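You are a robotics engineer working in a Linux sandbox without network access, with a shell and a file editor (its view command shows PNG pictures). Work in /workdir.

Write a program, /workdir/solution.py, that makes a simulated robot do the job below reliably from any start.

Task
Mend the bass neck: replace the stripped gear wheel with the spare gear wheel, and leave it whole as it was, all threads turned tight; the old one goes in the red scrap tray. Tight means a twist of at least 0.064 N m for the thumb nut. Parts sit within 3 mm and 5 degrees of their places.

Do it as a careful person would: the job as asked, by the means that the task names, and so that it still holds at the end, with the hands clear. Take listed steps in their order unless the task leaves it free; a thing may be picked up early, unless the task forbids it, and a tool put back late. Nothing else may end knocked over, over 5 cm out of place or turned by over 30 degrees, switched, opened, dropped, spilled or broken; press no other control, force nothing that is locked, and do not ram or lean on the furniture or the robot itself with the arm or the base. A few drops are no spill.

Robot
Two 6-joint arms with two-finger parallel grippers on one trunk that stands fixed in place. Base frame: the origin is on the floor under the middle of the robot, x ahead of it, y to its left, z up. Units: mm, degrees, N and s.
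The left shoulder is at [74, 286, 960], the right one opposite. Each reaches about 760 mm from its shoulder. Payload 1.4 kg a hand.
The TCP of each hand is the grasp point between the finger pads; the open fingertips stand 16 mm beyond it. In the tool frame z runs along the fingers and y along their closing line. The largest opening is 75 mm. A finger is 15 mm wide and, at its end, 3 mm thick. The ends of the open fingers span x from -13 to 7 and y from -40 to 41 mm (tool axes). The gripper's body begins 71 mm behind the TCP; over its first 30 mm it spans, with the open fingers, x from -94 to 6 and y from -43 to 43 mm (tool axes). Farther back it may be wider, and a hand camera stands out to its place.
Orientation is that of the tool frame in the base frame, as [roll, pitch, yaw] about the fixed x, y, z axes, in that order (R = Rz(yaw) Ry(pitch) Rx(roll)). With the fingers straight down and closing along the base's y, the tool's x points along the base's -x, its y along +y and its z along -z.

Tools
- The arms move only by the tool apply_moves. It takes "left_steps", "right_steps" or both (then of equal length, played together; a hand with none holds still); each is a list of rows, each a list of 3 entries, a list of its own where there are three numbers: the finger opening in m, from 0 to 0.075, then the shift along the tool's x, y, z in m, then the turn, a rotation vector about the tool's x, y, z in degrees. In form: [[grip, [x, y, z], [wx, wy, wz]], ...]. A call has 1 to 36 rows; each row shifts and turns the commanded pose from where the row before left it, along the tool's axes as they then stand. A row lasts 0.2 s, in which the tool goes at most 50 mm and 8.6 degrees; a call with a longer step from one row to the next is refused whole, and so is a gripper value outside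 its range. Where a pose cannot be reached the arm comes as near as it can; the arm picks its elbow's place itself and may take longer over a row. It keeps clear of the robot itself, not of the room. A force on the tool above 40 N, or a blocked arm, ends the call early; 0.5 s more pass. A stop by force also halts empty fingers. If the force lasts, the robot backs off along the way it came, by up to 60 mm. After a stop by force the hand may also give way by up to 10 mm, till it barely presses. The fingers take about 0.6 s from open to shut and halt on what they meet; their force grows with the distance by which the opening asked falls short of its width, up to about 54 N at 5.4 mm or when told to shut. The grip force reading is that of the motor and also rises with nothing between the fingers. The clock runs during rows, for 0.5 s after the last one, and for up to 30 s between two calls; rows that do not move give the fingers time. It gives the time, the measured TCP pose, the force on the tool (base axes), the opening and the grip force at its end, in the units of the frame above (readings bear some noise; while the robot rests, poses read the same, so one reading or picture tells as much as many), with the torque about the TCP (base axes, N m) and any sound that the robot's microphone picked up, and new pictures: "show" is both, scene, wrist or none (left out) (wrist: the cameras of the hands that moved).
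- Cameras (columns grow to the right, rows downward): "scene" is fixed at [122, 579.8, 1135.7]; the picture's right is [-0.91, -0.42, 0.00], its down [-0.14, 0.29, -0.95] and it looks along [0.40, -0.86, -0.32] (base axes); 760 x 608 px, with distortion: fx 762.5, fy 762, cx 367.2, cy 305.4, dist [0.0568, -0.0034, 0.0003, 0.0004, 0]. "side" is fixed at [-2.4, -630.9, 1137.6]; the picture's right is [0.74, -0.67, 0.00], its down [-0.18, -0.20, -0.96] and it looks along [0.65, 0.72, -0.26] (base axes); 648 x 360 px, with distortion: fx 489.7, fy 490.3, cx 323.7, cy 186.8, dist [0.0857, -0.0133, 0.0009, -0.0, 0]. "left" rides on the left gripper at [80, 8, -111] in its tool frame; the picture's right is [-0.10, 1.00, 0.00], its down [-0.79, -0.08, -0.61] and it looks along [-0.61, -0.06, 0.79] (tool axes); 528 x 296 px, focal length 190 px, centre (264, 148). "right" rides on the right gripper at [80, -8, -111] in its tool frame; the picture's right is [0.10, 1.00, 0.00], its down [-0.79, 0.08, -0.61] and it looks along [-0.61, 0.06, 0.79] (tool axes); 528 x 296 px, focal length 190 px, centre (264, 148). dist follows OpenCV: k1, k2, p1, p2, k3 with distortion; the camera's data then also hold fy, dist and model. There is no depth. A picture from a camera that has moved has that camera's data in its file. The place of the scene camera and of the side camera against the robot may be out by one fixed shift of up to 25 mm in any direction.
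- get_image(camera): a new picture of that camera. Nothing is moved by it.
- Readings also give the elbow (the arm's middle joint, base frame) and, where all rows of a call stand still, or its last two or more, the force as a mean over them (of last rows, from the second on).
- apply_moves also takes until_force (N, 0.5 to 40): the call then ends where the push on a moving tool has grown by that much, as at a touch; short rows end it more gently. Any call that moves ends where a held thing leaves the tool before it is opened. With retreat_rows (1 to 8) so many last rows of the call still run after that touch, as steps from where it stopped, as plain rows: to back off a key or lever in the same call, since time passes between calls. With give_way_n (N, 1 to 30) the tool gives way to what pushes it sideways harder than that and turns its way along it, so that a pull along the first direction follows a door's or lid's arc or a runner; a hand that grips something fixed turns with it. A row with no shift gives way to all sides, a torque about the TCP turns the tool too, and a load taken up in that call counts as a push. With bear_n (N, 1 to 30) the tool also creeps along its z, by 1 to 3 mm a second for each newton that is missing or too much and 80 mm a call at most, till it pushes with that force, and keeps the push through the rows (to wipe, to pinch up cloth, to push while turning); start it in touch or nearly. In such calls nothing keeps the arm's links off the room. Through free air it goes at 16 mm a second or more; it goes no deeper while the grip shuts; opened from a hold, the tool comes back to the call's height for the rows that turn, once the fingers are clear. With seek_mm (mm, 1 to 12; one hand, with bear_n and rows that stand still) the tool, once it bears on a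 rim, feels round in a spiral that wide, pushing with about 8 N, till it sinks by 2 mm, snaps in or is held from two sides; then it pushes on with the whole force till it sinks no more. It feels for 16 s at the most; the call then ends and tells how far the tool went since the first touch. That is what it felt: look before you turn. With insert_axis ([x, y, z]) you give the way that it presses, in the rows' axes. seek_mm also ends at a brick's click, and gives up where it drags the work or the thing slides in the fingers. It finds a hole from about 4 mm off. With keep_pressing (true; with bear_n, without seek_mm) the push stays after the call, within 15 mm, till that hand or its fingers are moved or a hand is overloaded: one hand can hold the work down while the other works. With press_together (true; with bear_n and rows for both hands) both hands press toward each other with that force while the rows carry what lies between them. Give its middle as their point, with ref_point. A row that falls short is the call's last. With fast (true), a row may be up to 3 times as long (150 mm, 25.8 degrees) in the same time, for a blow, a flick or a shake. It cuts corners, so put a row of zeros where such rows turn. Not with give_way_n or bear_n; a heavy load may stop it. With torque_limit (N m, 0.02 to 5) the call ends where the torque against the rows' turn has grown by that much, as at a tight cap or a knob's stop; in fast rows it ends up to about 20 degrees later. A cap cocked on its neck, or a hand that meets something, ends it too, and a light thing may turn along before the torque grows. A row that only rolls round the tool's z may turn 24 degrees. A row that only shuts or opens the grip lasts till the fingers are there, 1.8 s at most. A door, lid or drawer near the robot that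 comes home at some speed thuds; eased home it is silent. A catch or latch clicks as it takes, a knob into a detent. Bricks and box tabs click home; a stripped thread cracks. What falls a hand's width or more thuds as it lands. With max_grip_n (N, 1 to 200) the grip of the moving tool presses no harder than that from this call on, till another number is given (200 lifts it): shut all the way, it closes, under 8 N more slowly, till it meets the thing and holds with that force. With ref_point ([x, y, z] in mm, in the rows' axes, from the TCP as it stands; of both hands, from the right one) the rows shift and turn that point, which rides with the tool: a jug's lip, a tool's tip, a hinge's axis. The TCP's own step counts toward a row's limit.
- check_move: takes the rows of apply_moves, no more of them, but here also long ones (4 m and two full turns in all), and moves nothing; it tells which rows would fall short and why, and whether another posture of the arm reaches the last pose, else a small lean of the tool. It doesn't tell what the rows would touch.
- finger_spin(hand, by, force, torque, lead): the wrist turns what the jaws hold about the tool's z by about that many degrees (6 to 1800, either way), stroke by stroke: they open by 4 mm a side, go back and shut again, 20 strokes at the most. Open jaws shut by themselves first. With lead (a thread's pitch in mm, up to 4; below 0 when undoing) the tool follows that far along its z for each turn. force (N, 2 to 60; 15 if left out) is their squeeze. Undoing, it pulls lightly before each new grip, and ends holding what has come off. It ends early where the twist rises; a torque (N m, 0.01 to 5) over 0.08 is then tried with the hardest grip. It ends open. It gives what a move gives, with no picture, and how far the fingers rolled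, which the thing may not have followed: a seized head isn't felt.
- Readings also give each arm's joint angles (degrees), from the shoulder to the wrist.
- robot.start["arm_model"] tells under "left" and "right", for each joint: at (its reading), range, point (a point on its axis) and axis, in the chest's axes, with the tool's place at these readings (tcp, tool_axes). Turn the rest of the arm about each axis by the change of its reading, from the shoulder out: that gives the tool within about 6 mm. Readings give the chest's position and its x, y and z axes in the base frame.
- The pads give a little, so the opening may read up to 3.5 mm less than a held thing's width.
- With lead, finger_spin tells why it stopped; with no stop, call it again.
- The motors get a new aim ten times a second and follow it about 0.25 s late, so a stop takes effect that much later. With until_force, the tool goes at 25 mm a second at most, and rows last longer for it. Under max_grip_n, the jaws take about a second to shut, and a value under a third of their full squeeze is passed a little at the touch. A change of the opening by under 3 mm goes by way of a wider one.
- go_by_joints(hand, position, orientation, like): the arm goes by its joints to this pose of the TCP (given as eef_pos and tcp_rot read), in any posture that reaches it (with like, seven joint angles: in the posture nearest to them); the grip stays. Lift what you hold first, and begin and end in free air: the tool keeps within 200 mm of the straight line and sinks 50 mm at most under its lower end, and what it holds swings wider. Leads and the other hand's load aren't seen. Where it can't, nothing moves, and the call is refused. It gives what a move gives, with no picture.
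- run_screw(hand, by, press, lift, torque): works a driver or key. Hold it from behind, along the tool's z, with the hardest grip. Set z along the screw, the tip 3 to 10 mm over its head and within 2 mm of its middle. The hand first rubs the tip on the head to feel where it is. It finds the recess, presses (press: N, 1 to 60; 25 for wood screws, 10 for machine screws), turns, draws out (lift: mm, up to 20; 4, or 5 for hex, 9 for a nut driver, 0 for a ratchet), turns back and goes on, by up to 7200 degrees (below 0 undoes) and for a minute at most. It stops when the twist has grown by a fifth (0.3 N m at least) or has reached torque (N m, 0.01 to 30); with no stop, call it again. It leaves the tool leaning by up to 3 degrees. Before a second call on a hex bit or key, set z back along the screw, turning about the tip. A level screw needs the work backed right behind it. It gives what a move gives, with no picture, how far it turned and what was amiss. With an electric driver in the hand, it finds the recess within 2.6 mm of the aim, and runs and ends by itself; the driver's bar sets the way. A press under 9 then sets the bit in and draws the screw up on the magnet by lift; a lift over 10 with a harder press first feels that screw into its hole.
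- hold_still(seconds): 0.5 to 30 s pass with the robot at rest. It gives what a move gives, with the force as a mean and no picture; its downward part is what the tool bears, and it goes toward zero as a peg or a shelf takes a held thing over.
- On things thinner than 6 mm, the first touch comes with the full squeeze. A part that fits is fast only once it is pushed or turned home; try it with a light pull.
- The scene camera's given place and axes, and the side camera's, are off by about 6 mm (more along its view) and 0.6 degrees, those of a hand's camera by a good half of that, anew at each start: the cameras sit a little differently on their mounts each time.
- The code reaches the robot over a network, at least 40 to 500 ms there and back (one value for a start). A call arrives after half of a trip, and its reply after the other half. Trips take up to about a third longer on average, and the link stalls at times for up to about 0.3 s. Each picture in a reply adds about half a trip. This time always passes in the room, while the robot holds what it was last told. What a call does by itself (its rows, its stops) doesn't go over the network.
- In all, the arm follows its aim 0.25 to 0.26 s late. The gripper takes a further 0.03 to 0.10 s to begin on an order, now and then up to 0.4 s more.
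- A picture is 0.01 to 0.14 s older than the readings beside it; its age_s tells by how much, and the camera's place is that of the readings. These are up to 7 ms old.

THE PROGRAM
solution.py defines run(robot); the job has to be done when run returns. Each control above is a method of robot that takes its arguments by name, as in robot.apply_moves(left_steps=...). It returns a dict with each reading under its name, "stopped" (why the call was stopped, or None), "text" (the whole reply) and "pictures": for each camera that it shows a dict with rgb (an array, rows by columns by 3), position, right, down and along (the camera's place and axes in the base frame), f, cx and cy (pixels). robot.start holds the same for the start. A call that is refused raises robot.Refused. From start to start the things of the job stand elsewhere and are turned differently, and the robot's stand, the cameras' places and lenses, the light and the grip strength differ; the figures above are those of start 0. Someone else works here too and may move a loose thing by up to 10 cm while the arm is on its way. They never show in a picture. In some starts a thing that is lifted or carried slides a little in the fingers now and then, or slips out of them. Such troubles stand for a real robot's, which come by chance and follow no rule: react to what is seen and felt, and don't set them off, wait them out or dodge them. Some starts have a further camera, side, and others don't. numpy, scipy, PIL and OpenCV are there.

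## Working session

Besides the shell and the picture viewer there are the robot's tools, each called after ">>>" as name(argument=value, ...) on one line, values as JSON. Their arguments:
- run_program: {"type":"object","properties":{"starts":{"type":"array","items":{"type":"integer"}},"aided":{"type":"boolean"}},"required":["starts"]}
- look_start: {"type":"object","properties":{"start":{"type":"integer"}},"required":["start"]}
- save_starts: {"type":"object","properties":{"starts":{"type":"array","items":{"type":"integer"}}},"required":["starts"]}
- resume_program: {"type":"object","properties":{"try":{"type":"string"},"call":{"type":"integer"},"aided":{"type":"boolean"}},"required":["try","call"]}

Start 0 reads:
clock: 0.0
left_eef_pos: [265.7, 57.4, 979.0]
left_tcp_rot: [-179.8, -0.2, 179.8]
left_contact_force: [0.0, -0.2, 0.3]
left_torque: [0.02, 0.0, -0.02]
left_opening: 75.1
left_gripper_force: 0.1
left_joint angles: [44.0, 16.8, 0.0, 85.5, 77.7, 89.7, 43.8]
left_elbow: [128.9, 233.0, 1213.0]
right_eef_pos: [275.6, -189.4, 1023.4]
right_tcp_rot: [179.6, 0.2, 179.9]
right_contact_force: [-0.2, -0.2, 0.3]
right_torque: [0.0, -0.01, -0.05]
right_opening: 75.1
right_gripper_force: 0.2
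right_joint angles: [22.9, 2.6, 0.0, 92.1, 85.0, 89.7, 23.0]
right_elbow: [89.0, -288.1, 1224.0]
chest position: [-0.1, -0.1, 960.0]
chest axes: [[1.0, 0.0, 0.0], [0.0, 1.0, 0.0], [0.0, 0.0, 1.0]]
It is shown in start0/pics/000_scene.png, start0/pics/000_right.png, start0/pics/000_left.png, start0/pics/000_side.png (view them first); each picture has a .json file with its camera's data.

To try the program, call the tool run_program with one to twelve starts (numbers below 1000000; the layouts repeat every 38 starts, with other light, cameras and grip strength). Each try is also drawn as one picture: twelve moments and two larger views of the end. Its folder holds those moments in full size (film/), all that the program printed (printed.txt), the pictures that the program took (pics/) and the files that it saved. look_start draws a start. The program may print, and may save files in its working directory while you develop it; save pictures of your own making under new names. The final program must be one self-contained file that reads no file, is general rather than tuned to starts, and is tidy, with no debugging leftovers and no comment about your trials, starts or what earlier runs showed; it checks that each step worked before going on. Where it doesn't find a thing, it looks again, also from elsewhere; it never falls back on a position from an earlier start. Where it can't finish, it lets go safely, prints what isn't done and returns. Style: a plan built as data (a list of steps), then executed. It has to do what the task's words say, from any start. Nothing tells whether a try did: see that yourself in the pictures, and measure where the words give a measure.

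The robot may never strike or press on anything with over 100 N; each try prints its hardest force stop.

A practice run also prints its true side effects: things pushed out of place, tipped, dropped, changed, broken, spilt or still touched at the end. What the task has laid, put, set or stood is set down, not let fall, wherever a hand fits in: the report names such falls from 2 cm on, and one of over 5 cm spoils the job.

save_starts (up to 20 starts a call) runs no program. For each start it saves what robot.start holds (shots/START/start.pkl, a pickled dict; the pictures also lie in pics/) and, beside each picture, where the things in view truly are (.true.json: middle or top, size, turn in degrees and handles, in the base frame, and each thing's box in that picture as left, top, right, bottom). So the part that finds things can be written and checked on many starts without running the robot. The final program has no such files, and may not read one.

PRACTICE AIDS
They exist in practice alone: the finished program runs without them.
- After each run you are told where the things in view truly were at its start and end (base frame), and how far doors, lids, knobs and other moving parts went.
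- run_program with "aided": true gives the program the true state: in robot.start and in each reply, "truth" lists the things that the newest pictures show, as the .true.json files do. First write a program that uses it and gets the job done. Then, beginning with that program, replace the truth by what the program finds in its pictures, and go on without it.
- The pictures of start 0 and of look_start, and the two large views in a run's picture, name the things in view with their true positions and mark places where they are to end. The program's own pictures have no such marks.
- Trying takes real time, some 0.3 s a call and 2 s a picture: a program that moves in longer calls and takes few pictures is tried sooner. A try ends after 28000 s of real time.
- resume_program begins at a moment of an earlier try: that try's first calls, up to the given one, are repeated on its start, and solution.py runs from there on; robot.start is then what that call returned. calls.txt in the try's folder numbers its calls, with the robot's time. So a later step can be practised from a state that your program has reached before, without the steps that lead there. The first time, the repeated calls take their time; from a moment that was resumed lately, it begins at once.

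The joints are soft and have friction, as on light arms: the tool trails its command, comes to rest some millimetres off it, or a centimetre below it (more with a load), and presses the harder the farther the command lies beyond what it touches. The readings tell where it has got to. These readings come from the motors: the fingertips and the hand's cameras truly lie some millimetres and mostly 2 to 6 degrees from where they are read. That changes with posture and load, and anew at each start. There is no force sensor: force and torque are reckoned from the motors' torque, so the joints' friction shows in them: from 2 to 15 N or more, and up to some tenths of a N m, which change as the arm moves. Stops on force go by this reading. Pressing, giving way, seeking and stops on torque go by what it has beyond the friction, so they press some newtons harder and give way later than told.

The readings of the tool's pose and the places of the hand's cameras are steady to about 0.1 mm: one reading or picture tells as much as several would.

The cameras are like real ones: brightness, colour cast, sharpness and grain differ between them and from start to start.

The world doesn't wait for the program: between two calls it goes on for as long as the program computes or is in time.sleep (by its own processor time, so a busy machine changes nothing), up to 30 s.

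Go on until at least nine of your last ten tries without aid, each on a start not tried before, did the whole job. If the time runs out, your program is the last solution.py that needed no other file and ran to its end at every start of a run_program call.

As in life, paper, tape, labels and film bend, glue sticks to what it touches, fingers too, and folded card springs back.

```bash
cd /workdir; ls -laR . | head -60; cat start0/pics/*.json; nproc; free -g; python3 -c "import cv2, scipy, numpy; print(cv2.__version__, scipy.__version__, numpy.__version__)"
```

```text
.:
total 16
drwxr-xr-x  4 agent agent 4096 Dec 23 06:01 .
drwxr-xr-x 22 root  root  4096 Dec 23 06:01 ..
drwxr-xr-x  2 agent agent 4096 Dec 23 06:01 pics
drwxr-xr-x  3 agent agent 4096 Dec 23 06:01 start0

./pics:
total 8
drwxr-xr-x 2 agent agent 4096 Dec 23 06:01 .
drwxr-xr-x 4 agent agent 4096 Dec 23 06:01 ..

./start0:
total 12
drwxr-xr-x 3 agent agent 4096 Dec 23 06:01 .
drwxr-xr-x 4 agent agent 4096 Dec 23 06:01 ..
drwxr-xr-x 2 agent agent 4096 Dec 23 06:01 pics

./start0/pics:
total 1404
drwxr-xr-x 2 agent agent   4096 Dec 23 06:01 .
drwxr-xr-x 3 agent agent   4096 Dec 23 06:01 ..
-rw-r--r-- 1 agent agent    196 Jan  1  1970 000_left.json
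-rw-r--r-- 1 agent agent 233563 Jan  1  1970 000_left.png
-rw-r--r-- 1 agent agent    196 Jan  1  1970 000_right.json
-rw-r--r-- 1 agent agent 255074 Jan  1  1970 000_right.png
-rw-r--r-- 1 agent agent    274 Jan  1  1970 000_scene.json
-rw-r--r-- 1 agent agent 569776 Jan  1  1970 000_scene.png
-rw-r--r-- 1 agent agent    271 Jan  1  1970 000_side.json
-rw-r--r-- 1 agent agent 341676 Jan  1  1970 000_side.png
{"position": [187.3, 64.9, 1089.1], "right": [0.1004, 0.9949, -0.0047], "down": [0.789, -0.0767, 0.6096], "along": [0.6061, -0.0649, -0.7927], "f": 190.5, "cx": 264.0, "cy": 148.0, "age_s": 0.036}{"position": [193.5, -197.5, 1133.7], "right": [-0.0953, 0.9955, 0.0055], "down": [0.7852, 0.0717, 0.6152], "along": [0.612, 0.0629, -0.7884], "f": 190.5, "cx": 264.0, "cy": 148.0, "age_s": 0.046}{"position": [122.0, 579.8, 1135.7], "right": [-0.9053, -0.4248, 0.0], "down": [-0.1372, 0.2925, -0.9464], "along": [0.402, -0.8568, -0.3231], "f": 762.5, "cx": 367.2, "cy": 305.4, "fy": 762.0, "dist": [0.0568, -0.0034, 0.0003, 0.0004, 0], "model": "radial", "age_s": 0.041}{"position": [-2.4, -630.9, 1137.6], "right": [0.7429, -0.6694, 0.0], "down": [-0.1766, -0.196, -0.9646], "along": [0.6457, 0.7166, -0.2638], "f": 489.7, "cx": 323.7, "cy": 186.8, "fy": 490.3, "dist": [0.0857, -0.0133, 0.0009, -0.0, 0], "model": "radial", "age_s": 0.046}2
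               total        used        free      shared  buff/cache   available
Mem:               3           0           3           0           0           3
Swap:              0           0           0
4.12.0 1.16.1 2.3.5
```

View /workdir/start0/pics/000_scene.png

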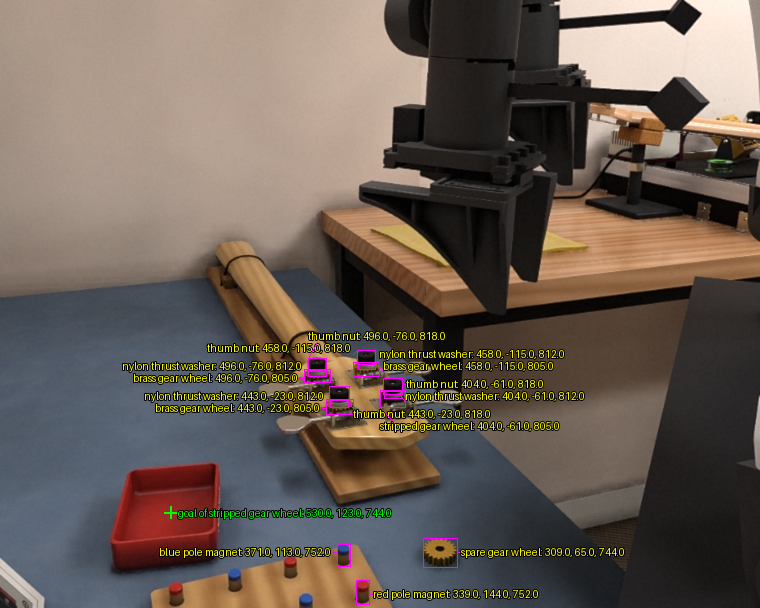

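View /workdir/start0/pics/000_right.png

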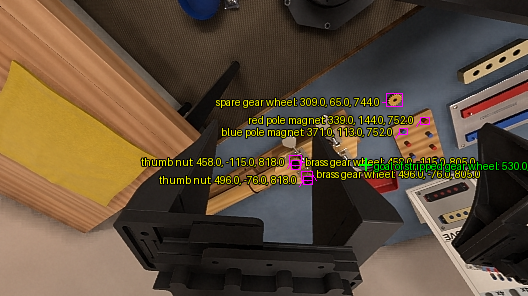

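View /workdir/start0/pics/000_left.png

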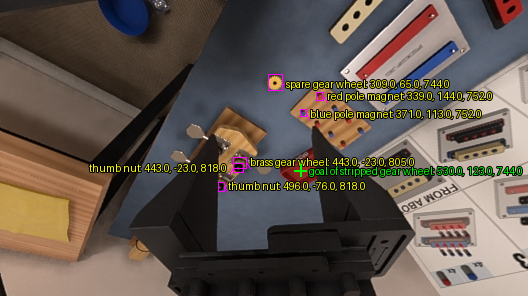

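View /workdir/start0/pics/000_side.png

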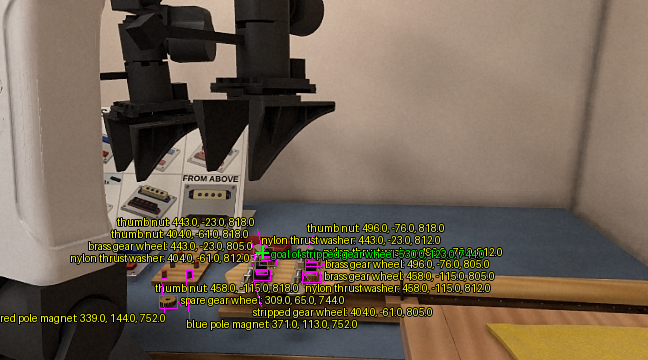

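>>> save_starts(starts=[0,1,2,3,4,5,6,7,8,9,10,11,12,13,14,15,16,17,18,19])

```text
shots/0: start.pkl, pics/000_scene.true.json, pics/000_right.true.json, pics/000_left.true.json, pics/000_side.true.json
shots/1: start.pkl, pics/000_scene.true.json, pics/000_right.true.json, pics/000_left.true.json, pics/000_side.true.json
shots/2: start.pkl, pics/000_scene.true.json, pics/000_right.true.json, pics/000_left.true.json, pics/000_side.true.json
shots/3: start.pkl, pics/000_scene.true.json, pics/000_right.true.json, pics/000_left.true.json, pics/000_side.true.json
shots/4: start.pkl, pics/000_scene.true.json, pics/000_right.true.json, pics/000_left.true.json, pics/000_side.true.json
shots/5: start.pkl, pics/000_scene.true.json, pics/000_right.true.json, pics/000_left.true.json, pics/000_side.true.json
shots/6: start.pkl, pics/000_scene.true.json, pics/000_right.true.json, pics/000_left.true.json, pics/000_side.true.json
shots/7: start.pkl, pics/000_scene.true.json, pics/000_right.true.json, pics/000_left.true.json, pics/000_side.true.json
shots/8: start.pkl, pics/000_scene.true.json, pics/000_right.true.json, pics/000_left.true.json, pics/000_side.true.json
shots/9: start.pkl, pics/000_scene.true.json, pics/000_right.true.json, pics/000_left.true.json, pics/000_side.true.json
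shots/10: start.pkl, pics/000_scene.true.json, pics/000_right.true.json, pics/000_left.true.json, pics/000_side.true.json
shots/11: start.pkl, pics/000_scene.true.json, pics/000_right.true.json, pics/000_left.true.json, pics/000_side.true.json
shots/12: start.pkl, pics/000_scene.true.json, pics/000_right.true.json, pics/000_left.true.json, pics/000_side.true.json
shots/13: start.pkl, pics/000_scene.true.json, pics/000_right.true.json, pics/000_left.true.json, pics/000_side.true.json
shots/14: start.pkl, pics/000_scene.true.json, pics/000_right.true.json, pics/000_left.true.json, pics/000_side.true.json
shots/15: start.pkl, pics/000_scene.true.json, pics/000_right.true.json, pics/000_left.true.json, pics/000_side.true.json
shots/16: start.pkl, pics/000_scene.true.json, pics/000_right.true.json, pics/000_left.true.json, pics/000_side.true.json
shots/17: start.pkl, pics/000_scene.true.json, pics/000_right.true.json, pics/000_left.true.json, pics/000_side.true.json
shots/18: start.pkl, pics/000_scene.true.json, pics/000_right.true.json, pics/000_left.true.json, pics/000_side.true.json
shots/19: start.pkl, pics/000_scene.true.json, pics/000_right.true.json, pics/000_left.true.json, pics/000_side.true.json
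```

>>> save_starts(starts=[20,21,22,23,24,25,26,27,28,29,30,31,32,33,34,35,36,37])

```text
shots/20: start.pkl, pics/000_scene.true.json, pics/000_right.true.json, pics/000_left.true.json, pics/000_side.true.json
shots/21: start.pkl, pics/000_scene.true.json, pics/000_right.true.json, pics/000_left.true.json, pics/000_side.true.json
shots/22: start.pkl, pics/000_scene.true.json, pics/000_right.true.json, pics/000_left.true.json, pics/000_side.true.json
shots/23: start.pkl, pics/000_scene.true.json, pics/000_right.true.json, pics/000_left.true.json, pics/000_side.true.json
shots/24: start.pkl, pics/000_scene.true.json, pics/000_right.true.json, pics/000_left.true.json, pics/000_side.true.json
shots/25: start.pkl, pics/000_scene.true.json, pics/000_right.true.json, pics/000_left.true.json, pics/000_side.true.json
shots/26: start.pkl, pics/000_scene.true.json, pics/000_right.true.json, pics/000_left.true.json, pics/000_side.true.json
shots/27: start.pkl, pics/000_scene.true.json, pics/000_right.true.json, pics/000_left.true.json, pics/000_side.true.json
shots/28: start.pkl, pics/000_scene.true.json, pics/000_right.true.json, pics/000_left.true.json, pics/000_side.true.json
shots/29: start.pkl, pics/000_scene.true.json, pics/000_right.true.json, pics/000_left.true.json, pics/000_side.true.json
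shots/30: start.pkl, pics/000_scene.true.json, pics/000_right.true.json, pics/000_left.true.json, pics/000_side.true.json
shots/31: start.pkl, pics/000_scene.true.json, pics/000_right.true.json, pics/000_left.true.json, pics/000_side.true.json
shots/32: start.pkl, pics/000_scene.true.json, pics/000_right.true.json, pics/000_left.true.json, pics/000_side.true.json
shots/33: start.pkl, pics/000_scene.true.json, pics/000_right.true.json, pics/000_left.true.json, pics/000_side.true.json
shots/34: start.pkl, pics/000_scene.true.json, pics/000_right.true.json, pics/000_left.true.json, pics/000_side.true.json
shots/35: start.pkl, pics/000_scene.true.json, pics/000_right.true.json, pics/000_left.true.json, pics/000_side.true.json
shots/36: start.pkl, pics/000_scene.true.json, pics/000_right.true.json, pics/000_left.true.json, pics/000_side.true.json
shots/37: start.pkl, pics/000_scene.true.json, pics/000_right.true.json, pics/000_left.true.json, pics/000_side.true.json
```

```bash
cd /workdir; ls shots/0 shots/0/pics; cat shots/0/pics/000_scene.true.json; python3 -c "
import pickle
d=pickle.load(open('shots/0/start.pkl','rb'))
for k,v in d.items():
    if k=='pictures':
        for c,p in v.items(): print(c,{a:(b if a!='rgb' else b.shape) for a,b in p.items()})
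    else: print(k,repr(v))
"
```

```text
shots/0:
pics
start.pkl

shots/0/pics:
000_left.json
000_left.png
000_left.true.json
000_right.json
000_right.png
000_right.true.json
000_scene.json
000_scene.png
000_scene.true.json
000_side.json
000_side.png
000_side.true.json
{"time_s": 0.0, "things": [{"name": "brass gear wheel", "centre": [458.0, -115.0, 805.0], "size": [26.0, 26.0, 8.0], "yaw": 135.0, "tilt": 0, "foot_top_z": [801.0, 809.0], "box": [353, 362, 379, 376]}, {"name": "nylon thrust washer", "centre": [458.0, -115.0, 812.0], "size": [16.0, 16.0, 5.0], "yaw": 135.0, "tilt": 0, "foot_top_z": [809.0, 814.0], "box": [358, 362, 375, 369]}, {"name": "brass gear wheel", "centre": [496.0, -76.0, 805.0], "size": [26.0, 26.0, 8.0], "yaw": 135.0, "tilt": 0, "foot_top_z": [801.0, 809.0], "box": [304, 369, 330, 382]}, {"name": "nylon thrust washer", "centre": [496.0, -76.0, 812.0], "size": [16.0, 16.0, 5.0], "yaw": 135.0, "tilt": 0, "foot_top_z": [809.0, 814.0], "box": [308, 370, 326, 376]}, {"name": "spare gear wheel", "centre": [309.0, 65.0, 744.0], "size": [26.0, 26.0, 8.0], "yaw": -153.0, "tilt": 0, "foot_top_z": [740.0, 748.0], "box": [423, 538, 457, 567]}, {"name": "nylon thrust washer", "centre": [404.0, -61.0, 812.0], "size": [16.0, 16.0, 5.0], "yaw": 135.0, "tilt": 0, "foot_top_z": [809.0, 814.0], "box": [384, 391, 401, 398]}, {"name": "brass gear wheel", "centre": [443.0, -23.0, 805.0], "size": [26.0, 26.0, 8.0], "yaw": 135.0, "tilt": 0, "foot_top_z": [801.0, 809.0], "box": [326, 399, 353, 414]}, {"name": "nylon thrust washer", "centre": [443.0, -23.0, 812.0], "size": [16.0, 16.0, 5.0], "yaw": 135.0, "tilt": 0, "foot_top_z": [809.0, 814.0], "box": [330, 400, 348, 407]}, {"name": "thumb nut", "centre": [458.0, -115.0, 818.0], "size": [18.0, 18.0, 8.0], "yaw": 135.0,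 "tilt": 0, "foot_top_z": [814.0, 822.0], "box": [357, 350, 375, 364]}, {"name": "thumb nut", "centre": [496.0, -76.0, 818.0], "size": [18.0, 18.0, 8.0], "yaw": 135.0, "tilt": 0, "foot_top_z": [814.0, 822.0], "box": [308, 358, 326, 371]}, {"name": "thumb nut", "centre": [404.0, -61.0, 818.0], "size": [18.0, 18.0, 8.0], "yaw": 135.0, "tilt": 0, "foot_top_z": [814.0, 822.0], "box": [383, 378, 402, 394]}, {"name": "thumb nut", "centre": [443.0, -23.0, 818.0], "size": [18.0, 18.0, 8.0], "yaw": 135.0, "tilt": 0, "foot_top_z": [814.0, 822.0], "box": [329, 386, 349, 403]}, {"name": "stripped gear wheel", "centre": [404.0, -61.0, 805.0], "size": [26.0, 26.0, 8.0], "yaw": 135.0, "tilt": 0, "foot_top_z": [801.0, 809.0], "box": [380, 390, 405, 407]}, {"name": "red scrap tray", "top": [530.0, 123.0, 744.0], "size": [100.0, 70.0], "yaw": -56.0}, {"name": "red pole magnet", "centre": [339.0, 144.0, 752.0], "size": [10.0, 10.0, 19.0], "yaw": -45.0, "tilt": 0, "foot_top_z": [743.0, 762.0], "box": [356, 580, 369, 604]}, {"name": "blue pole magnet", "centre": [371.0, 113.0, 752.0], "size": [10.0, 10.0, 19.0], "yaw": -45.0, "tilt": 0, "foot_top_z": [743.0, 762.0], "box": [337, 544, 350, 566]}]}stopped None
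text 'clock: 0.0\nleft_eef_pos: [265.7, 57.4, 979.0]\nleft_tcp_rot: [-179.8, -0.2, 179.8]\nleft_contact_force: [0.0, -0.2, 0.3]\nleft_torque: [0.02, 0.0, -0.02]\nleft_opening: 75.1\nleft_gripper_force: 0.1\nleft_joint angles: [44.0, 16.8, 0.0, 85.5, 77.7, 89.7, 43.8]\nleft_elbow: [128.9, 233.0, 1213.0]\nright_eef_pos: [275.6, -189.4, 1023.4]\nright_tcp_rot: [179.6, 0.2, 179.9]\nright_contact_force: [-0.2, -0.2, 0.3]\nright_torque: [0.0, -0.01, -0.05]\nright_opening: 75.1\nright_gripper_force: 0.2\nright_joint angles: [22.9, 2.6, 0.0, 92.1, 85.0, 89.7, 23.0]\nright_elbow: [89.0, -288.1, 1224.0]\nchest position: [-0.1, -0.1, 960.0]\nchest axes: [[1.0, 0.0, 0.0], [0.0, 1.0, 0.0], [0.0, 0.0, 1.0]]'
clock 0.0
left_eef_pos [265.7, 57.4, 979.0]
left_tcp_rot [-179.8, -0.2, 179.8]
left_contact_force [0.0, -0.2, 0.3]
left_torque [0.02, 0.0, -0.02]
left_opening 75.1
left_gripper_force 0.1
left_joint angles [44.0, 16.8, 0.0, 85.5, 77.7, 89.7, 43.8]
left_elbow [128.9, 233.0, 1213.0]
right_eef_pos [275.6, -189.4, 1023.4]
right_tcp_rot [179.6, 0.2, 179.9]
right_contact_force [-0.2, -0.2, 0.3]
right_torque [0.0, -0.01, -0.05]
right_opening 75.1
right_gripper_force 0.2
right_joint angles [22.9, 2.6, 0.0, 92.1, 85.0, 89.7, 23.0]
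right_elbow [89.0, -288.1, 1224.0]
chest position [-0.1, -0.1, 960.0]
chest axes [[1.0, 0.0, 0.0], [0.0, 1.0, 0.0], [0.0, 0.0, 1.0]]
scene {'position': array([ 122. ,  579.8, 1135.7]), 'right': array([-0.9053, -0.4248,  0.    ]), 'down': array([-0.1372,  0.2925, -0.9464]), 'along': array([ 0.402 , -0.8568, -0.3231]), 'f': 762.5, 'cx': 367.2, 'cy': 305.4, 'fy': 762.0, 'dist': array([ 0.0568, -0.0034,  0.0003,  0.0004,  0.    ]), 'model': 'radial', 'age_s': 0.041, 'rgb': (608, 760, 3)}
right {'position': array([ 193.5, -197.5, 1133.7]), 'right': array([-0.0953,  0.9955,  0.0055]), 'down': array([0.7852, 0.0717, 0.6152]), 'along': array([ 0.612 ,  0.0629, -0.7884]), 'f': 190.5, 'cx': 264.0, 'cy': 148.0, 'age_s': 0.046, 'rgb': (296, 528, 3)}
left {'position': array([ 187.3,   64.9, 1089.1]), 'right': array([ 0.1004,  0.9949, -0.0047]), 'down': array([ 0.789 , -0.0767,  0.6096]), 'along': array([ 0.6061, -0.0649, -0.7927]), 'f': 190.5, 'cx': 264.0, 'cy': 148.0, 'age_s': 0.036, 'rgb': (296, 528, 3)}
side {'position': array([  -2.4, -630.9, 1137.6]), 'right': array([ 0.7429, -0.6694,  0.    ]), 'down': array([-0.1766, -0.196 , -0.9646]), 'along': array([ 0.6457,  0.7166, -0.2638]), 'f': 489.7, 'cx': 323.7, 'cy': 186.8, 'fy': 490.3, 'dist': array([ 0.0857, -0.0133,  0.0009, -0.    ,  0.    ]), 'model': 'radial', 'age_s': 0.046, 'rgb': (360, 648, 3)}
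arm_model {'left': {'at': [44.04, 16.82, 0.0, 85.49, 77.74, 89.73, 43.84], 'range': [[-148.0, 173.0], [-88.0, 118.0], [0.0, 0.0], [2.0, 175.0], [-88.0, 88.0], [2.0, 178.0], [-118.0, 118.0]], 'point': [[60.0, 300.0, -40.9], [74.4, 286.1, 0.0], [74.4, 286.1, 0.0], [129.3, 233.0, 252.7], [310.6, 57.7, 259.1], [338.9, 30.3, 185.1], [310.4, 57.6, 149.8]], 'axis': [[0.0, 0.0, -1.0], [0.6951, 0.7189, 0.0], [0.0, 0.0, 0.0], [0.6951, 0.7189, 0.0], [0.6951, 0.7189, 0.0], [0.7189, -0.6951, -0.0009], [0.004, 0.0028, 1.0]], 'slides': [False, False, False, False, False, False, False], 'tcp': [265.9, 57.4, 19.0], 'tool_axes': [[-1.0, 0.0034, 0.004], [0.0034, 1.0, -0.0028], [-0.004, -0.0028, -1.0]]}, 'right': {'at': [22.88, 2.57, 0.0, 92.1, 85.02, 89.66, 23.02], 'range': [[-148.0, 173.0], [-88.0, 118.0], [0.0, 0.0], [2.0, 175.0], [-88.0, 88.0], [2.0, 178.0], [-118.0, 118.0]], 'point': [[60.0, -300.0, -40.9], [78.4, -292.2, 0.0], [78.4, -292.2, 0.0], [89.3, -287.6, 263.7], [318.8, -190.8, 303.6], [355.6, -175.3, 229.8], [319.3, -190.4, 194.3]], 'axis': [[0.0, 0.0, 1.0], [-0.3887, 0.9213, 0.0], [0.0, 0.0, 0.0], [-0.3887, 0.9213, 0.0], [-0.3887, 0.9213, 0.0], [-0.9213, -0.3887, -0.0054], [0.0027, 0.0075, -1.0]], 'slides': [False, False, False, False, False, False, False], 'tcp': [275.6, -189.3, 63.2], 'tool_axes': [[-1.0, 0.0025, -0.0027], [0.0025, 1.0, 0.0075], [0.0027, 0.0075, -1.0]]}}
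```

```bash
cd /workdir; cat > survey.py <<'E'
import json,glob,pickle,numpy as np
for s in range(38):
    d=pickle.load(open(f'shots/{s}/start.pkl','rb'))
    T={}
    for f in glob.glob(f'shots/{s}/pics/*.true.json'):
        for t in json.load(open(f))['things']:
            T[(t['name'],tuple(t.get('centre',t.get('top'))))]=t
    def g(n): return [(list(map(int,k[1])),int(t['yaw'])) for k,t in T.items() if k[0]==n]
    print(s,list(d['pictures']),'strip',g('stripped gear wheel'),'spare',g('spare gear wheel'),'tray',g('red scrap tray'),'n',len(g('thumb nut')),set(k[0] for k in T)-{'stripped gear wheel','spare gear wheel','red scrap tray','thumb nut','brass gear wheel','nylon thrust washer'})
    print('     ',d['pictures']['scene']['position'],d['pictures']['scene']['rgb'].shape,round(d['pictures']['scene']['f']),d['left_eef_pos'],d['right_eef_pos'],d['chest position'],d['pictures']['left']['f'],d['pictures']['left']['rgb'].shape)
E
python3 survey.py
```

```text
0 ['scene', 'right', 'left', 'side'] strip [([404, -61, 805], 135)] spare [([309, 65, 744], -153)] tray [([530, 123, 744], -56)] n 4 {'red pole magnet', 'blue pole magnet'}
      [ 122.   579.8 1135.7] (608, 760, 3) 762 [265.7, 57.4, 979.0] [275.6, -189.4, 1023.4] [-0.1, -0.1, 960.0] 190.5 (296, 528, 3)
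1 ['scene', 'right', 'left', 'side'] strip [([404, -61, 805], 135)] spare [([360, 51, 744], 142)] tray [([539, 63, 744], -46)] n 4 {'red pole magnet', 'blue pole magnet'}
      [ 171.  -726.6 1183.4] (608, 760, 3) 786 [262.8, 71.5, 979.3] [322.5, -227.7, 978.7] [0.1, -0.1, 960.0] 190.5 (296, 528, 3)
2 ['scene', 'right', 'left', 'side'] strip [([404, -61, 805], 135)] spare [([293, 79, 744], 23)] tray [([636, 93, 744], -24)] n 4 {'red pole magnet', 'blue pole magnet'}
      [ 426.6 -746.6 1215.4] (608, 760, 3) 785 [265.5, 66.5, 979.2] [322.9, -226.9, 978.1] [-0.1, 0.0, 960.2] 190.5 (296, 528, 3)
3 ['scene', 'right', 'left', 'side'] strip [([404, -61, 805], 135)] spare [([240, 22, 744], 9)] tray [([620, 135, 744], -76)] n 4 {'red pole magnet', 'blue pole magnet'}
      [  86.3  572.8 1168. ] (608, 760, 3) 760 [269.8, 46.5, 979.2] [296.7, -153.0, 978.1] [-0.2, 0.0, 960.0] 190.5 (296, 528, 3)
4 ['scene', 'right', 'left', 'side'] strip [([404, -61, 805], 135)] spare [([284, 18, 744], 176)] tray [([549, 122, 744], -15)] n 4 {'red pole magnet', 'blue pole magnet'}
      [  69.   554.6 1076. ] (608, 760, 3) 819 [264.6, 72.8, 978.4] [315.6, -236.8, 978.5] [-0.1, 0.1, 959.9] 190.5 (296, 528, 3)
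5 ['scene', 'right', 'left', 'side'] strip [([440, -96, 805], 135)] spare [([311, -3, 744], -9)] tray [([682, 24, 744], -64)] n 4 {'red pole magnet', 'cream pickup cover'}
      [ 217.6  577.5 1045. ] (608, 760, 3) 819 [271.2, 37.0, 979.4] [335.3, -280.9, 978.5] [-0.1, -0.1, 960.1] 190.5 (296, 528, 3)
6 ['scene', 'right', 'left', 'side'] strip [([404, -61, 805], 135)] spare [([313, 2, 744], 28)] tray [([576, 109, 744], -14)] n 4 {'red pole magnet', 'blue pole magnet'}
      [  60.   516.2 1105.7] (608, 760, 3) 803 [266.7, 53.1, 979.2] [299.2, -146.2, 978.1] [-0.0, 0.2, 959.9] 190.5 (296, 528, 3)
7 ['scene', 'right', 'left', 'side'] strip [([440, -96, 805], 135)] spare [([316, -33, 744], 42)] tray [([714, 70, 744], -75)] n 4 {'red pole magnet', 'cream pickup cover'}
      [ 335.2 -772.6 1175.8] (608, 760, 3) 819 [262.5, 72.1, 1005.1] [257.7, -212.7, 1034.0] [-0.1, -0.0, 960.1] 190.5 (296, 528, 3)
8 ['scene', 'right', 'left', 'side'] strip [([404, -61, 805], 135)] spare [([312, 2, 744], 60)] tray [([615, 76, 744], -30)] n 4 {'red pole magnet', 'blue pole magnet'}
      [ 255.3  567.2 1185.9] (608, 760, 3) 734 [320.3, 99.2, 978.0] [314.4, -239.0, 978.7] [-0.0, 0.2, 960.0] 190.5 (296, 528, 3)
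9 ['scene', 'right', 'left', 'side'] strip [([404, -61, 805], 135)] spare [([314, 33, 744], -135)] tray [([611, 58, 744], -79)] n 4 {'red pole magnet', 'blue pole magnet'}
      [ 231.2  588.5 1105.6] (608, 760, 3) 798 [270.1, 42.2, 1008.0] [295.2, -156.3, 978.3] [-0.1, -0.1, 960.1] 190.5 (296, 528, 3)
10 ['scene', 'right', 'left', 'side'] strip [([404, -61, 805], 135)] spare [([305, 22, 744], 159)] tray [([616, 32, 744], -18)] n 4 {'red pole magnet', 'blue pole magnet'}
      [ 221.2  591.1 1153.7] (608, 760, 3) 797 [260.4, 87.1, 1028.0] [317.9, -233.3, 978.4] [0.1, 0.1, 959.9] 190.5 (296, 528, 3)
11 ['scene', 'right', 'left', 'side'] strip [([404, -61, 805], 135)] spare [([454, 107, 744], -49)] tray [([687, 67, 744], -8)] n 4 {'red pickup coil', 'leaflet'}
      [ 480.7 -766.9 1200.8] (608, 760, 3) 819 [282.2, 429.5, 976.9] [325.2, -224.4, 978.3] [-0.0, 0.2, 960.0] 190.5 (296, 528, 3)
12 ['scene', 'right', 'left', 'side'] strip [([404, -61, 805], 135)] spare [([297, 99, 744], -135)] tray [([629, 21, 744], -74)] n 4 {'red pickup coil', 'leaflet'}
      [ 443.1 -777.2 1241.2] (608, 760, 3) 819 [284.3, 426.8, 977.0] [340.9, -199.1, 978.0] [-0.0, 0.0, 959.9] 190.5 (296, 528, 3)
13 ['scene', 'right', 'left', 'side'] strip [([440, -96, 805], 135)] spare [([267, 66, 744], 109)] tray [([694, 7, 744], -69)] n 4 {'red pole magnet', 'cream pickup cover'}
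      [ 155.2 -723.  1163.4] (608, 760, 3) 760 [268.5, 54.5, 979.3] [332.7, -211.6, 978.1] [0.0, 0.0, 960.0] 190.5 (296, 528, 3)
14 ['scene', 'right', 'left', 'side'] strip [([404, -61, 805], 135)] spare [([298, 37, 744], 12)] tray [([656, 78, 744], -21)] n 4 {'red pole magnet', 'blue pole magnet'}
      [ 273.6  644.6 1086.6] (608, 760, 3) 819 [261.5, 75.2, 1012.5] [349.6, -235.6, 978.1] [0.0, 0.0, 960.2] 190.5 (296, 528, 3)
15 ['scene', 'right', 'left', 'side'] strip [([404, -61, 805], 135)] spare [([306, 33, 744], 42)] tray [([665, 47, 744], -39)] n 4 {'red pole magnet', 'blue pole magnet'}
      [ 260.2 -716.8 1182.7] (608, 760, 3) 735 [271.3, 42.5, 979.5] [325.0, -222.9, 978.3] [0.1, 0.0, 959.9] 190.5 (296, 528, 3)
16 ['scene', 'right', 'left', 'side'] strip [([404, -61, 805], 135)] spare [([274, 62, 744], -159)] tray [([575, 100, 744], -51)] n 4 {'red pole magnet', 'blue pole magnet'}
      [ 204.9 -717.6 1178.3] (608, 760, 3) 756 [270.3, 43.9, 979.0] [292.4, -162.1, 1013.3] [-0.1, 0.1, 959.9] 190.5 (296, 528, 3)
17 ['scene', 'right', 'left', 'side'] strip [([404, -61, 805], 135)] spare [([560, -2, 744], -79)] tray [([602, 133, 744], -43)] n 4 {'red pole magnet', 'blue pole magnet'}
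      [ 549.3 -708.4 1286.4] (608, 760, 3) 819 [320.1, 98.6, 977.6] [291.8, -162.3, 978.3] [0.2, -0.1, 960.2] 190.5 (296, 528, 3)
18 ['scene', 'right', 'left', 'side'] strip [([404, -61, 805], 135)] spare [([289, 82, 744], 57)] tray [([608, 130, 744], -14)] n 4 {'red pole magnet', 'blue pole magnet'}
      [  99.1  572.7 1087.5] (608, 760, 3) 763 [314.3, 115.2, 978.0] [272.8, -192.6, 1025.7] [0.2, 0.1, 959.9] 190.5 (296, 528, 3)
19 ['scene', 'right', 'left', 'side'] strip [([404, -61, 805], 135)] spare [([631, -46, 744], -49)] tray [([670, 79, 744], -41)] n 4 {'red pickup coil', 'leaflet'}
      [ 117.1 -738.9 1095.1] (608, 760, 3) 819 [283.5, 430.2, 978.6] [291.9, -161.8, 978.7] [0.0, 0.0, 959.9] 190.5 (296, 528, 3)
20 ['scene', 'right', 'left', 'side'] strip [([404, -61, 805], 135)] spare [([270, -21, 744], -19)] tray [([665, 52, 744], -13)] n 4 {'red pole magnet', 'blue pole magnet'}
      [  79.7 -669.9 1050.3] (608, 760, 3) 775 [319.5, 101.2, 977.7] [321.6, -228.5, 978.4] [0.1, 0.2, 960.2] 190.5 (296, 528, 3)
21 ['scene', 'right', 'left', 'side'] strip [([404, -61, 805], 135)] spare [([502, 56, 744], -102)] tray [([666, 45, 744], -9)] n 4 {'red pole magnet', 'blue pole magnet'}
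      [  98.4  506.2 1176.9] (608, 760, 3) 819 [272.1, 40.8, 980.9] [295.0, -156.8, 1017.3] [0.1, 0.1, 960.0] 190.5 (296, 528, 3)
22 ['scene', 'right', 'left', 'side'] strip [([404, -61, 805], 135)] spare [([327, 50, 744], 160)] tray [([610, 137, 744], -72)] n 4 {'red pole magnet', 'blue pole magnet'}
      [  98.4  548.8 1126.9] (608, 760, 3) 774 [269.1, 50.9, 979.2] [297.8, -151.3, 978.5] [0.1, -0.1, 960.0] 190.5 (296, 528, 3)
23 ['scene', 'right', 'left', 'side'] strip [([404, -61, 805], 135)] spare [([315, 5, 744], 48)] tray [([646, 132, 744], -45)] n 4 {'red pole magnet', 'blue pole magnet'}
      [ 103.7  545.9 1130.5] (608, 760, 3) 779 [262.8, 73.7, 979.0] [296.2, -153.7, 978.2] [-0.1, -0.2, 960.0] 190.5 (296, 528, 3)
24 ['scene', 'right', 'left', 'side'] strip [([404, -61, 805], 135)] spare [([298, 34, 744], -58)] tray [([602, 117, 744], -22)] n 4 {'red pole magnet', 'blue pole magnet'}
      [ 462.8 -750.9 1188.2] (608, 760, 3) 799 [263.4, 68.5, 1009.8] [291.8, -162.8, 978.5] [0.1, -0.1, 959.9] 190.5 (296, 528, 3)
25 ['scene', 'right', 'left', 'side'] strip [([404, -61, 805], 135)] spare [([222, 32, 744], -109)] tray [([540, 88, 744], -50)] n 4 {'red pole magnet', 'blue pole magnet'}
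      [ 396.8 -808.2 1167.6] (608, 760, 3) 819 [261.5, 75.7, 979.3] [323.8, -225.9, 978.4] [-0.0, 0.0, 959.9] 190.5 (296, 528, 3)
26 ['scene', 'right', 'left', 'side'] strip [([404, -61, 805], 135)] spare [([288, 10, 744], -49)] tray [([644, 88, 744], -22)] n 4 {'red pole magnet', 'blue pole magnet'}
      [ 439.8 -738.  1232.5] (608, 760, 3) 787 [258.6, 79.5, 1014.6] [319.2, -231.6, 1012.9] [0.0, -0.0, 959.9] 190.5 (296, 528, 3)
27 ['scene', 'right', 'left', 'side'] strip [([404, -61, 805], 135)] spare [([274, 51, 744], 84)] tray [([595, 114, 744], -28)] n 4 {'red pole magnet', 'blue pole magnet'}
      [ 319.1 -766.5 1122. ] (608, 760, 3) 774 [264.0, 66.5, 979.2] [245.2, -119.3, 1030.9] [0.1, 0.1, 960.0] 190.5 (296, 528, 3)
28 ['scene', 'right', 'left', 'side'] strip [([440, -96, 805], 135)] spare [([294, -46, 744], 95)] tray [([632, 6, 744], -37)] n 4 {'red pole magnet', 'cream pickup cover'}
      [ 382.5  615.4 1181.6] (608, 760, 3) 807 [265.0, 74.3, 978.4] [336.9, -208.5, 978.1] [-0.0, 0.1, 959.8] 190.5 (296, 528, 3)
29 ['scene', 'right', 'left', 'side'] strip [([404, -61, 805], 135)] spare [([304, 30, 744], -112)] tray [([540, 92, 744], -12)] n 4 {'red pole magnet', 'blue pole magnet'}
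      [ 111.5  533.3 1167.5] (608, 760, 3) 751 [262.7, 70.8, 1006.5] [313.0, -238.2, 1009.8] [0.0, -0.1, 959.9] 190.5 (296, 528, 3)
30 ['scene', 'right', 'left', 'side'] strip [([404, -61, 805], 135)] spare [([252, 121, 744], -60)] tray [([618, 87, 744], -71)] n 4 {'red pole magnet', 'blue pole magnet'}
      [  97.9  619.7 1076.9] (608, 760, 3) 763 [268.6, 53.5, 979.1] [324.0, -223.7, 1008.4] [-0.0, 0.1, 960.1] 190.5 (296, 528, 3)
31 ['scene', 'right', 'left', 'side'] strip [([440, -96, 805], 135)] spare [([332, -65, 744], -160)] tray [([614, 106, 744], -69)] n 4 {'red pole magnet', 'cream pickup cover'}
      [ 228.  -751.2 1160.1] (608, 760, 3) 755 [262.4, 73.7, 1010.2] [317.0, -235.1, 1015.3] [-0.0, 0.2, 960.0] 190.5 (296, 528, 3)
32 ['scene', 'right', 'left', 'side'] strip [([440, -96, 805], 135)] spare [([539, 93, 744], -135)] tray [([627, 44, 744], -20)] n 4 {'red pole magnet', 'cream pickup cover'}
      [ 357.1  650.8 1067.1] (608, 760, 3) 819 [263.6, 69.7, 979.3] [333.2, -212.0, 978.1] [-0.1, 0.3, 960.0] 190.5 (296, 528, 3)
33 ['scene', 'right', 'left', 'side'] strip [([404, -61, 805], 135)] spare [([429, -220, 744], -138)] tray [([610, 139, 744], -13)] n 4 {'red pole magnet', 'blue pole magnet'}
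      [ 139.6 -661.4 1125.3] (608, 760, 3) 717 [264.8, 65.2, 1019.2] [343.1, -197.9, 978.1] [0.1, -0.0, 959.9] 190.5 (296, 528, 3)
34 ['scene', 'right', 'left', 'side'] strip [([404, -61, 805], 135)] spare [([297, 2, 744], -23)] tray [([597, 35, 744], -70)] n 4 {'red pole magnet', 'blue pole magnet'}
      [ 301.8  629.8 1055.3] (608, 760, 3) 819 [263.0, 70.1, 979.3] [291.6, -162.6, 978.6] [0.1, -0.1, 959.9] 190.5 (296, 528, 3)
35 ['scene', 'right', 'left', 'side'] strip [([404, -61, 805], 135)] spare [([277, 78, 744], 118)] tray [([602, 110, 744], -9)] n 4 {'red pole magnet', 'blue pole magnet'}
      [ 176.2  625.3 1070.8] (608, 760, 3) 803 [269.7, 44.2, 979.4] [291.6, -163.1, 978.4] [-0.1, -0.0, 959.8] 190.5 (296, 528, 3)
36 ['scene', 'right', 'left', 'side'] strip [([404, -61, 805], 135)] spare [([280, -22, 744], -146)] tray [([577, 57, 744], -67)] n 4 {'red pole magnet', 'blue pole magnet'}
      [ 160.4  551.2 1159. ] (608, 760, 3) 787 [264.6, 66.6, 979.6] [294.9, -157.7, 978.2] [0.1, 0.1, 959.9] 190.5 (296, 528, 3)
37 ['scene', 'right', 'left', 'side'] strip [([404, -61, 805], 135)] spare [([344, 46, 744], -153)] tray [([569, 81, 744], -7)] n 4 {'red pole magnet', 'blue pole magnet'}
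      [ 151.9  534.  1173.7] (608, 760, 3) 743 [270.4, 43.6, 979.5] [295.3, -156.1, 1014.2] [-0.1, -0.0, 959.9] 190.5 (296, 528, 3)
```

```bash
cd /workdir; python3 -c "
import pickle,cv2,numpy as np
for g in range(4):
  ims=[]
  for s in range(g*9,g*9+9):
    d=pickle.load(open(f'shots/{s}/start.pkl','rb'))
    im=cv2.resize(d['pictures']['scene']['rgb'][:,:,::-1],(600,480),interpolation=cv2.INTER_AREA)
    cv2.putText(im,str(s),(5,25),0,1,(0,255,0),2)
    ims.append(im)
  cv2.imwrite(f'pics/m{g}.png',np.vstack([np.hstack(ims[i*3:i*3+3]) for i in range(3)]))
"
```

```text
(no output)
```

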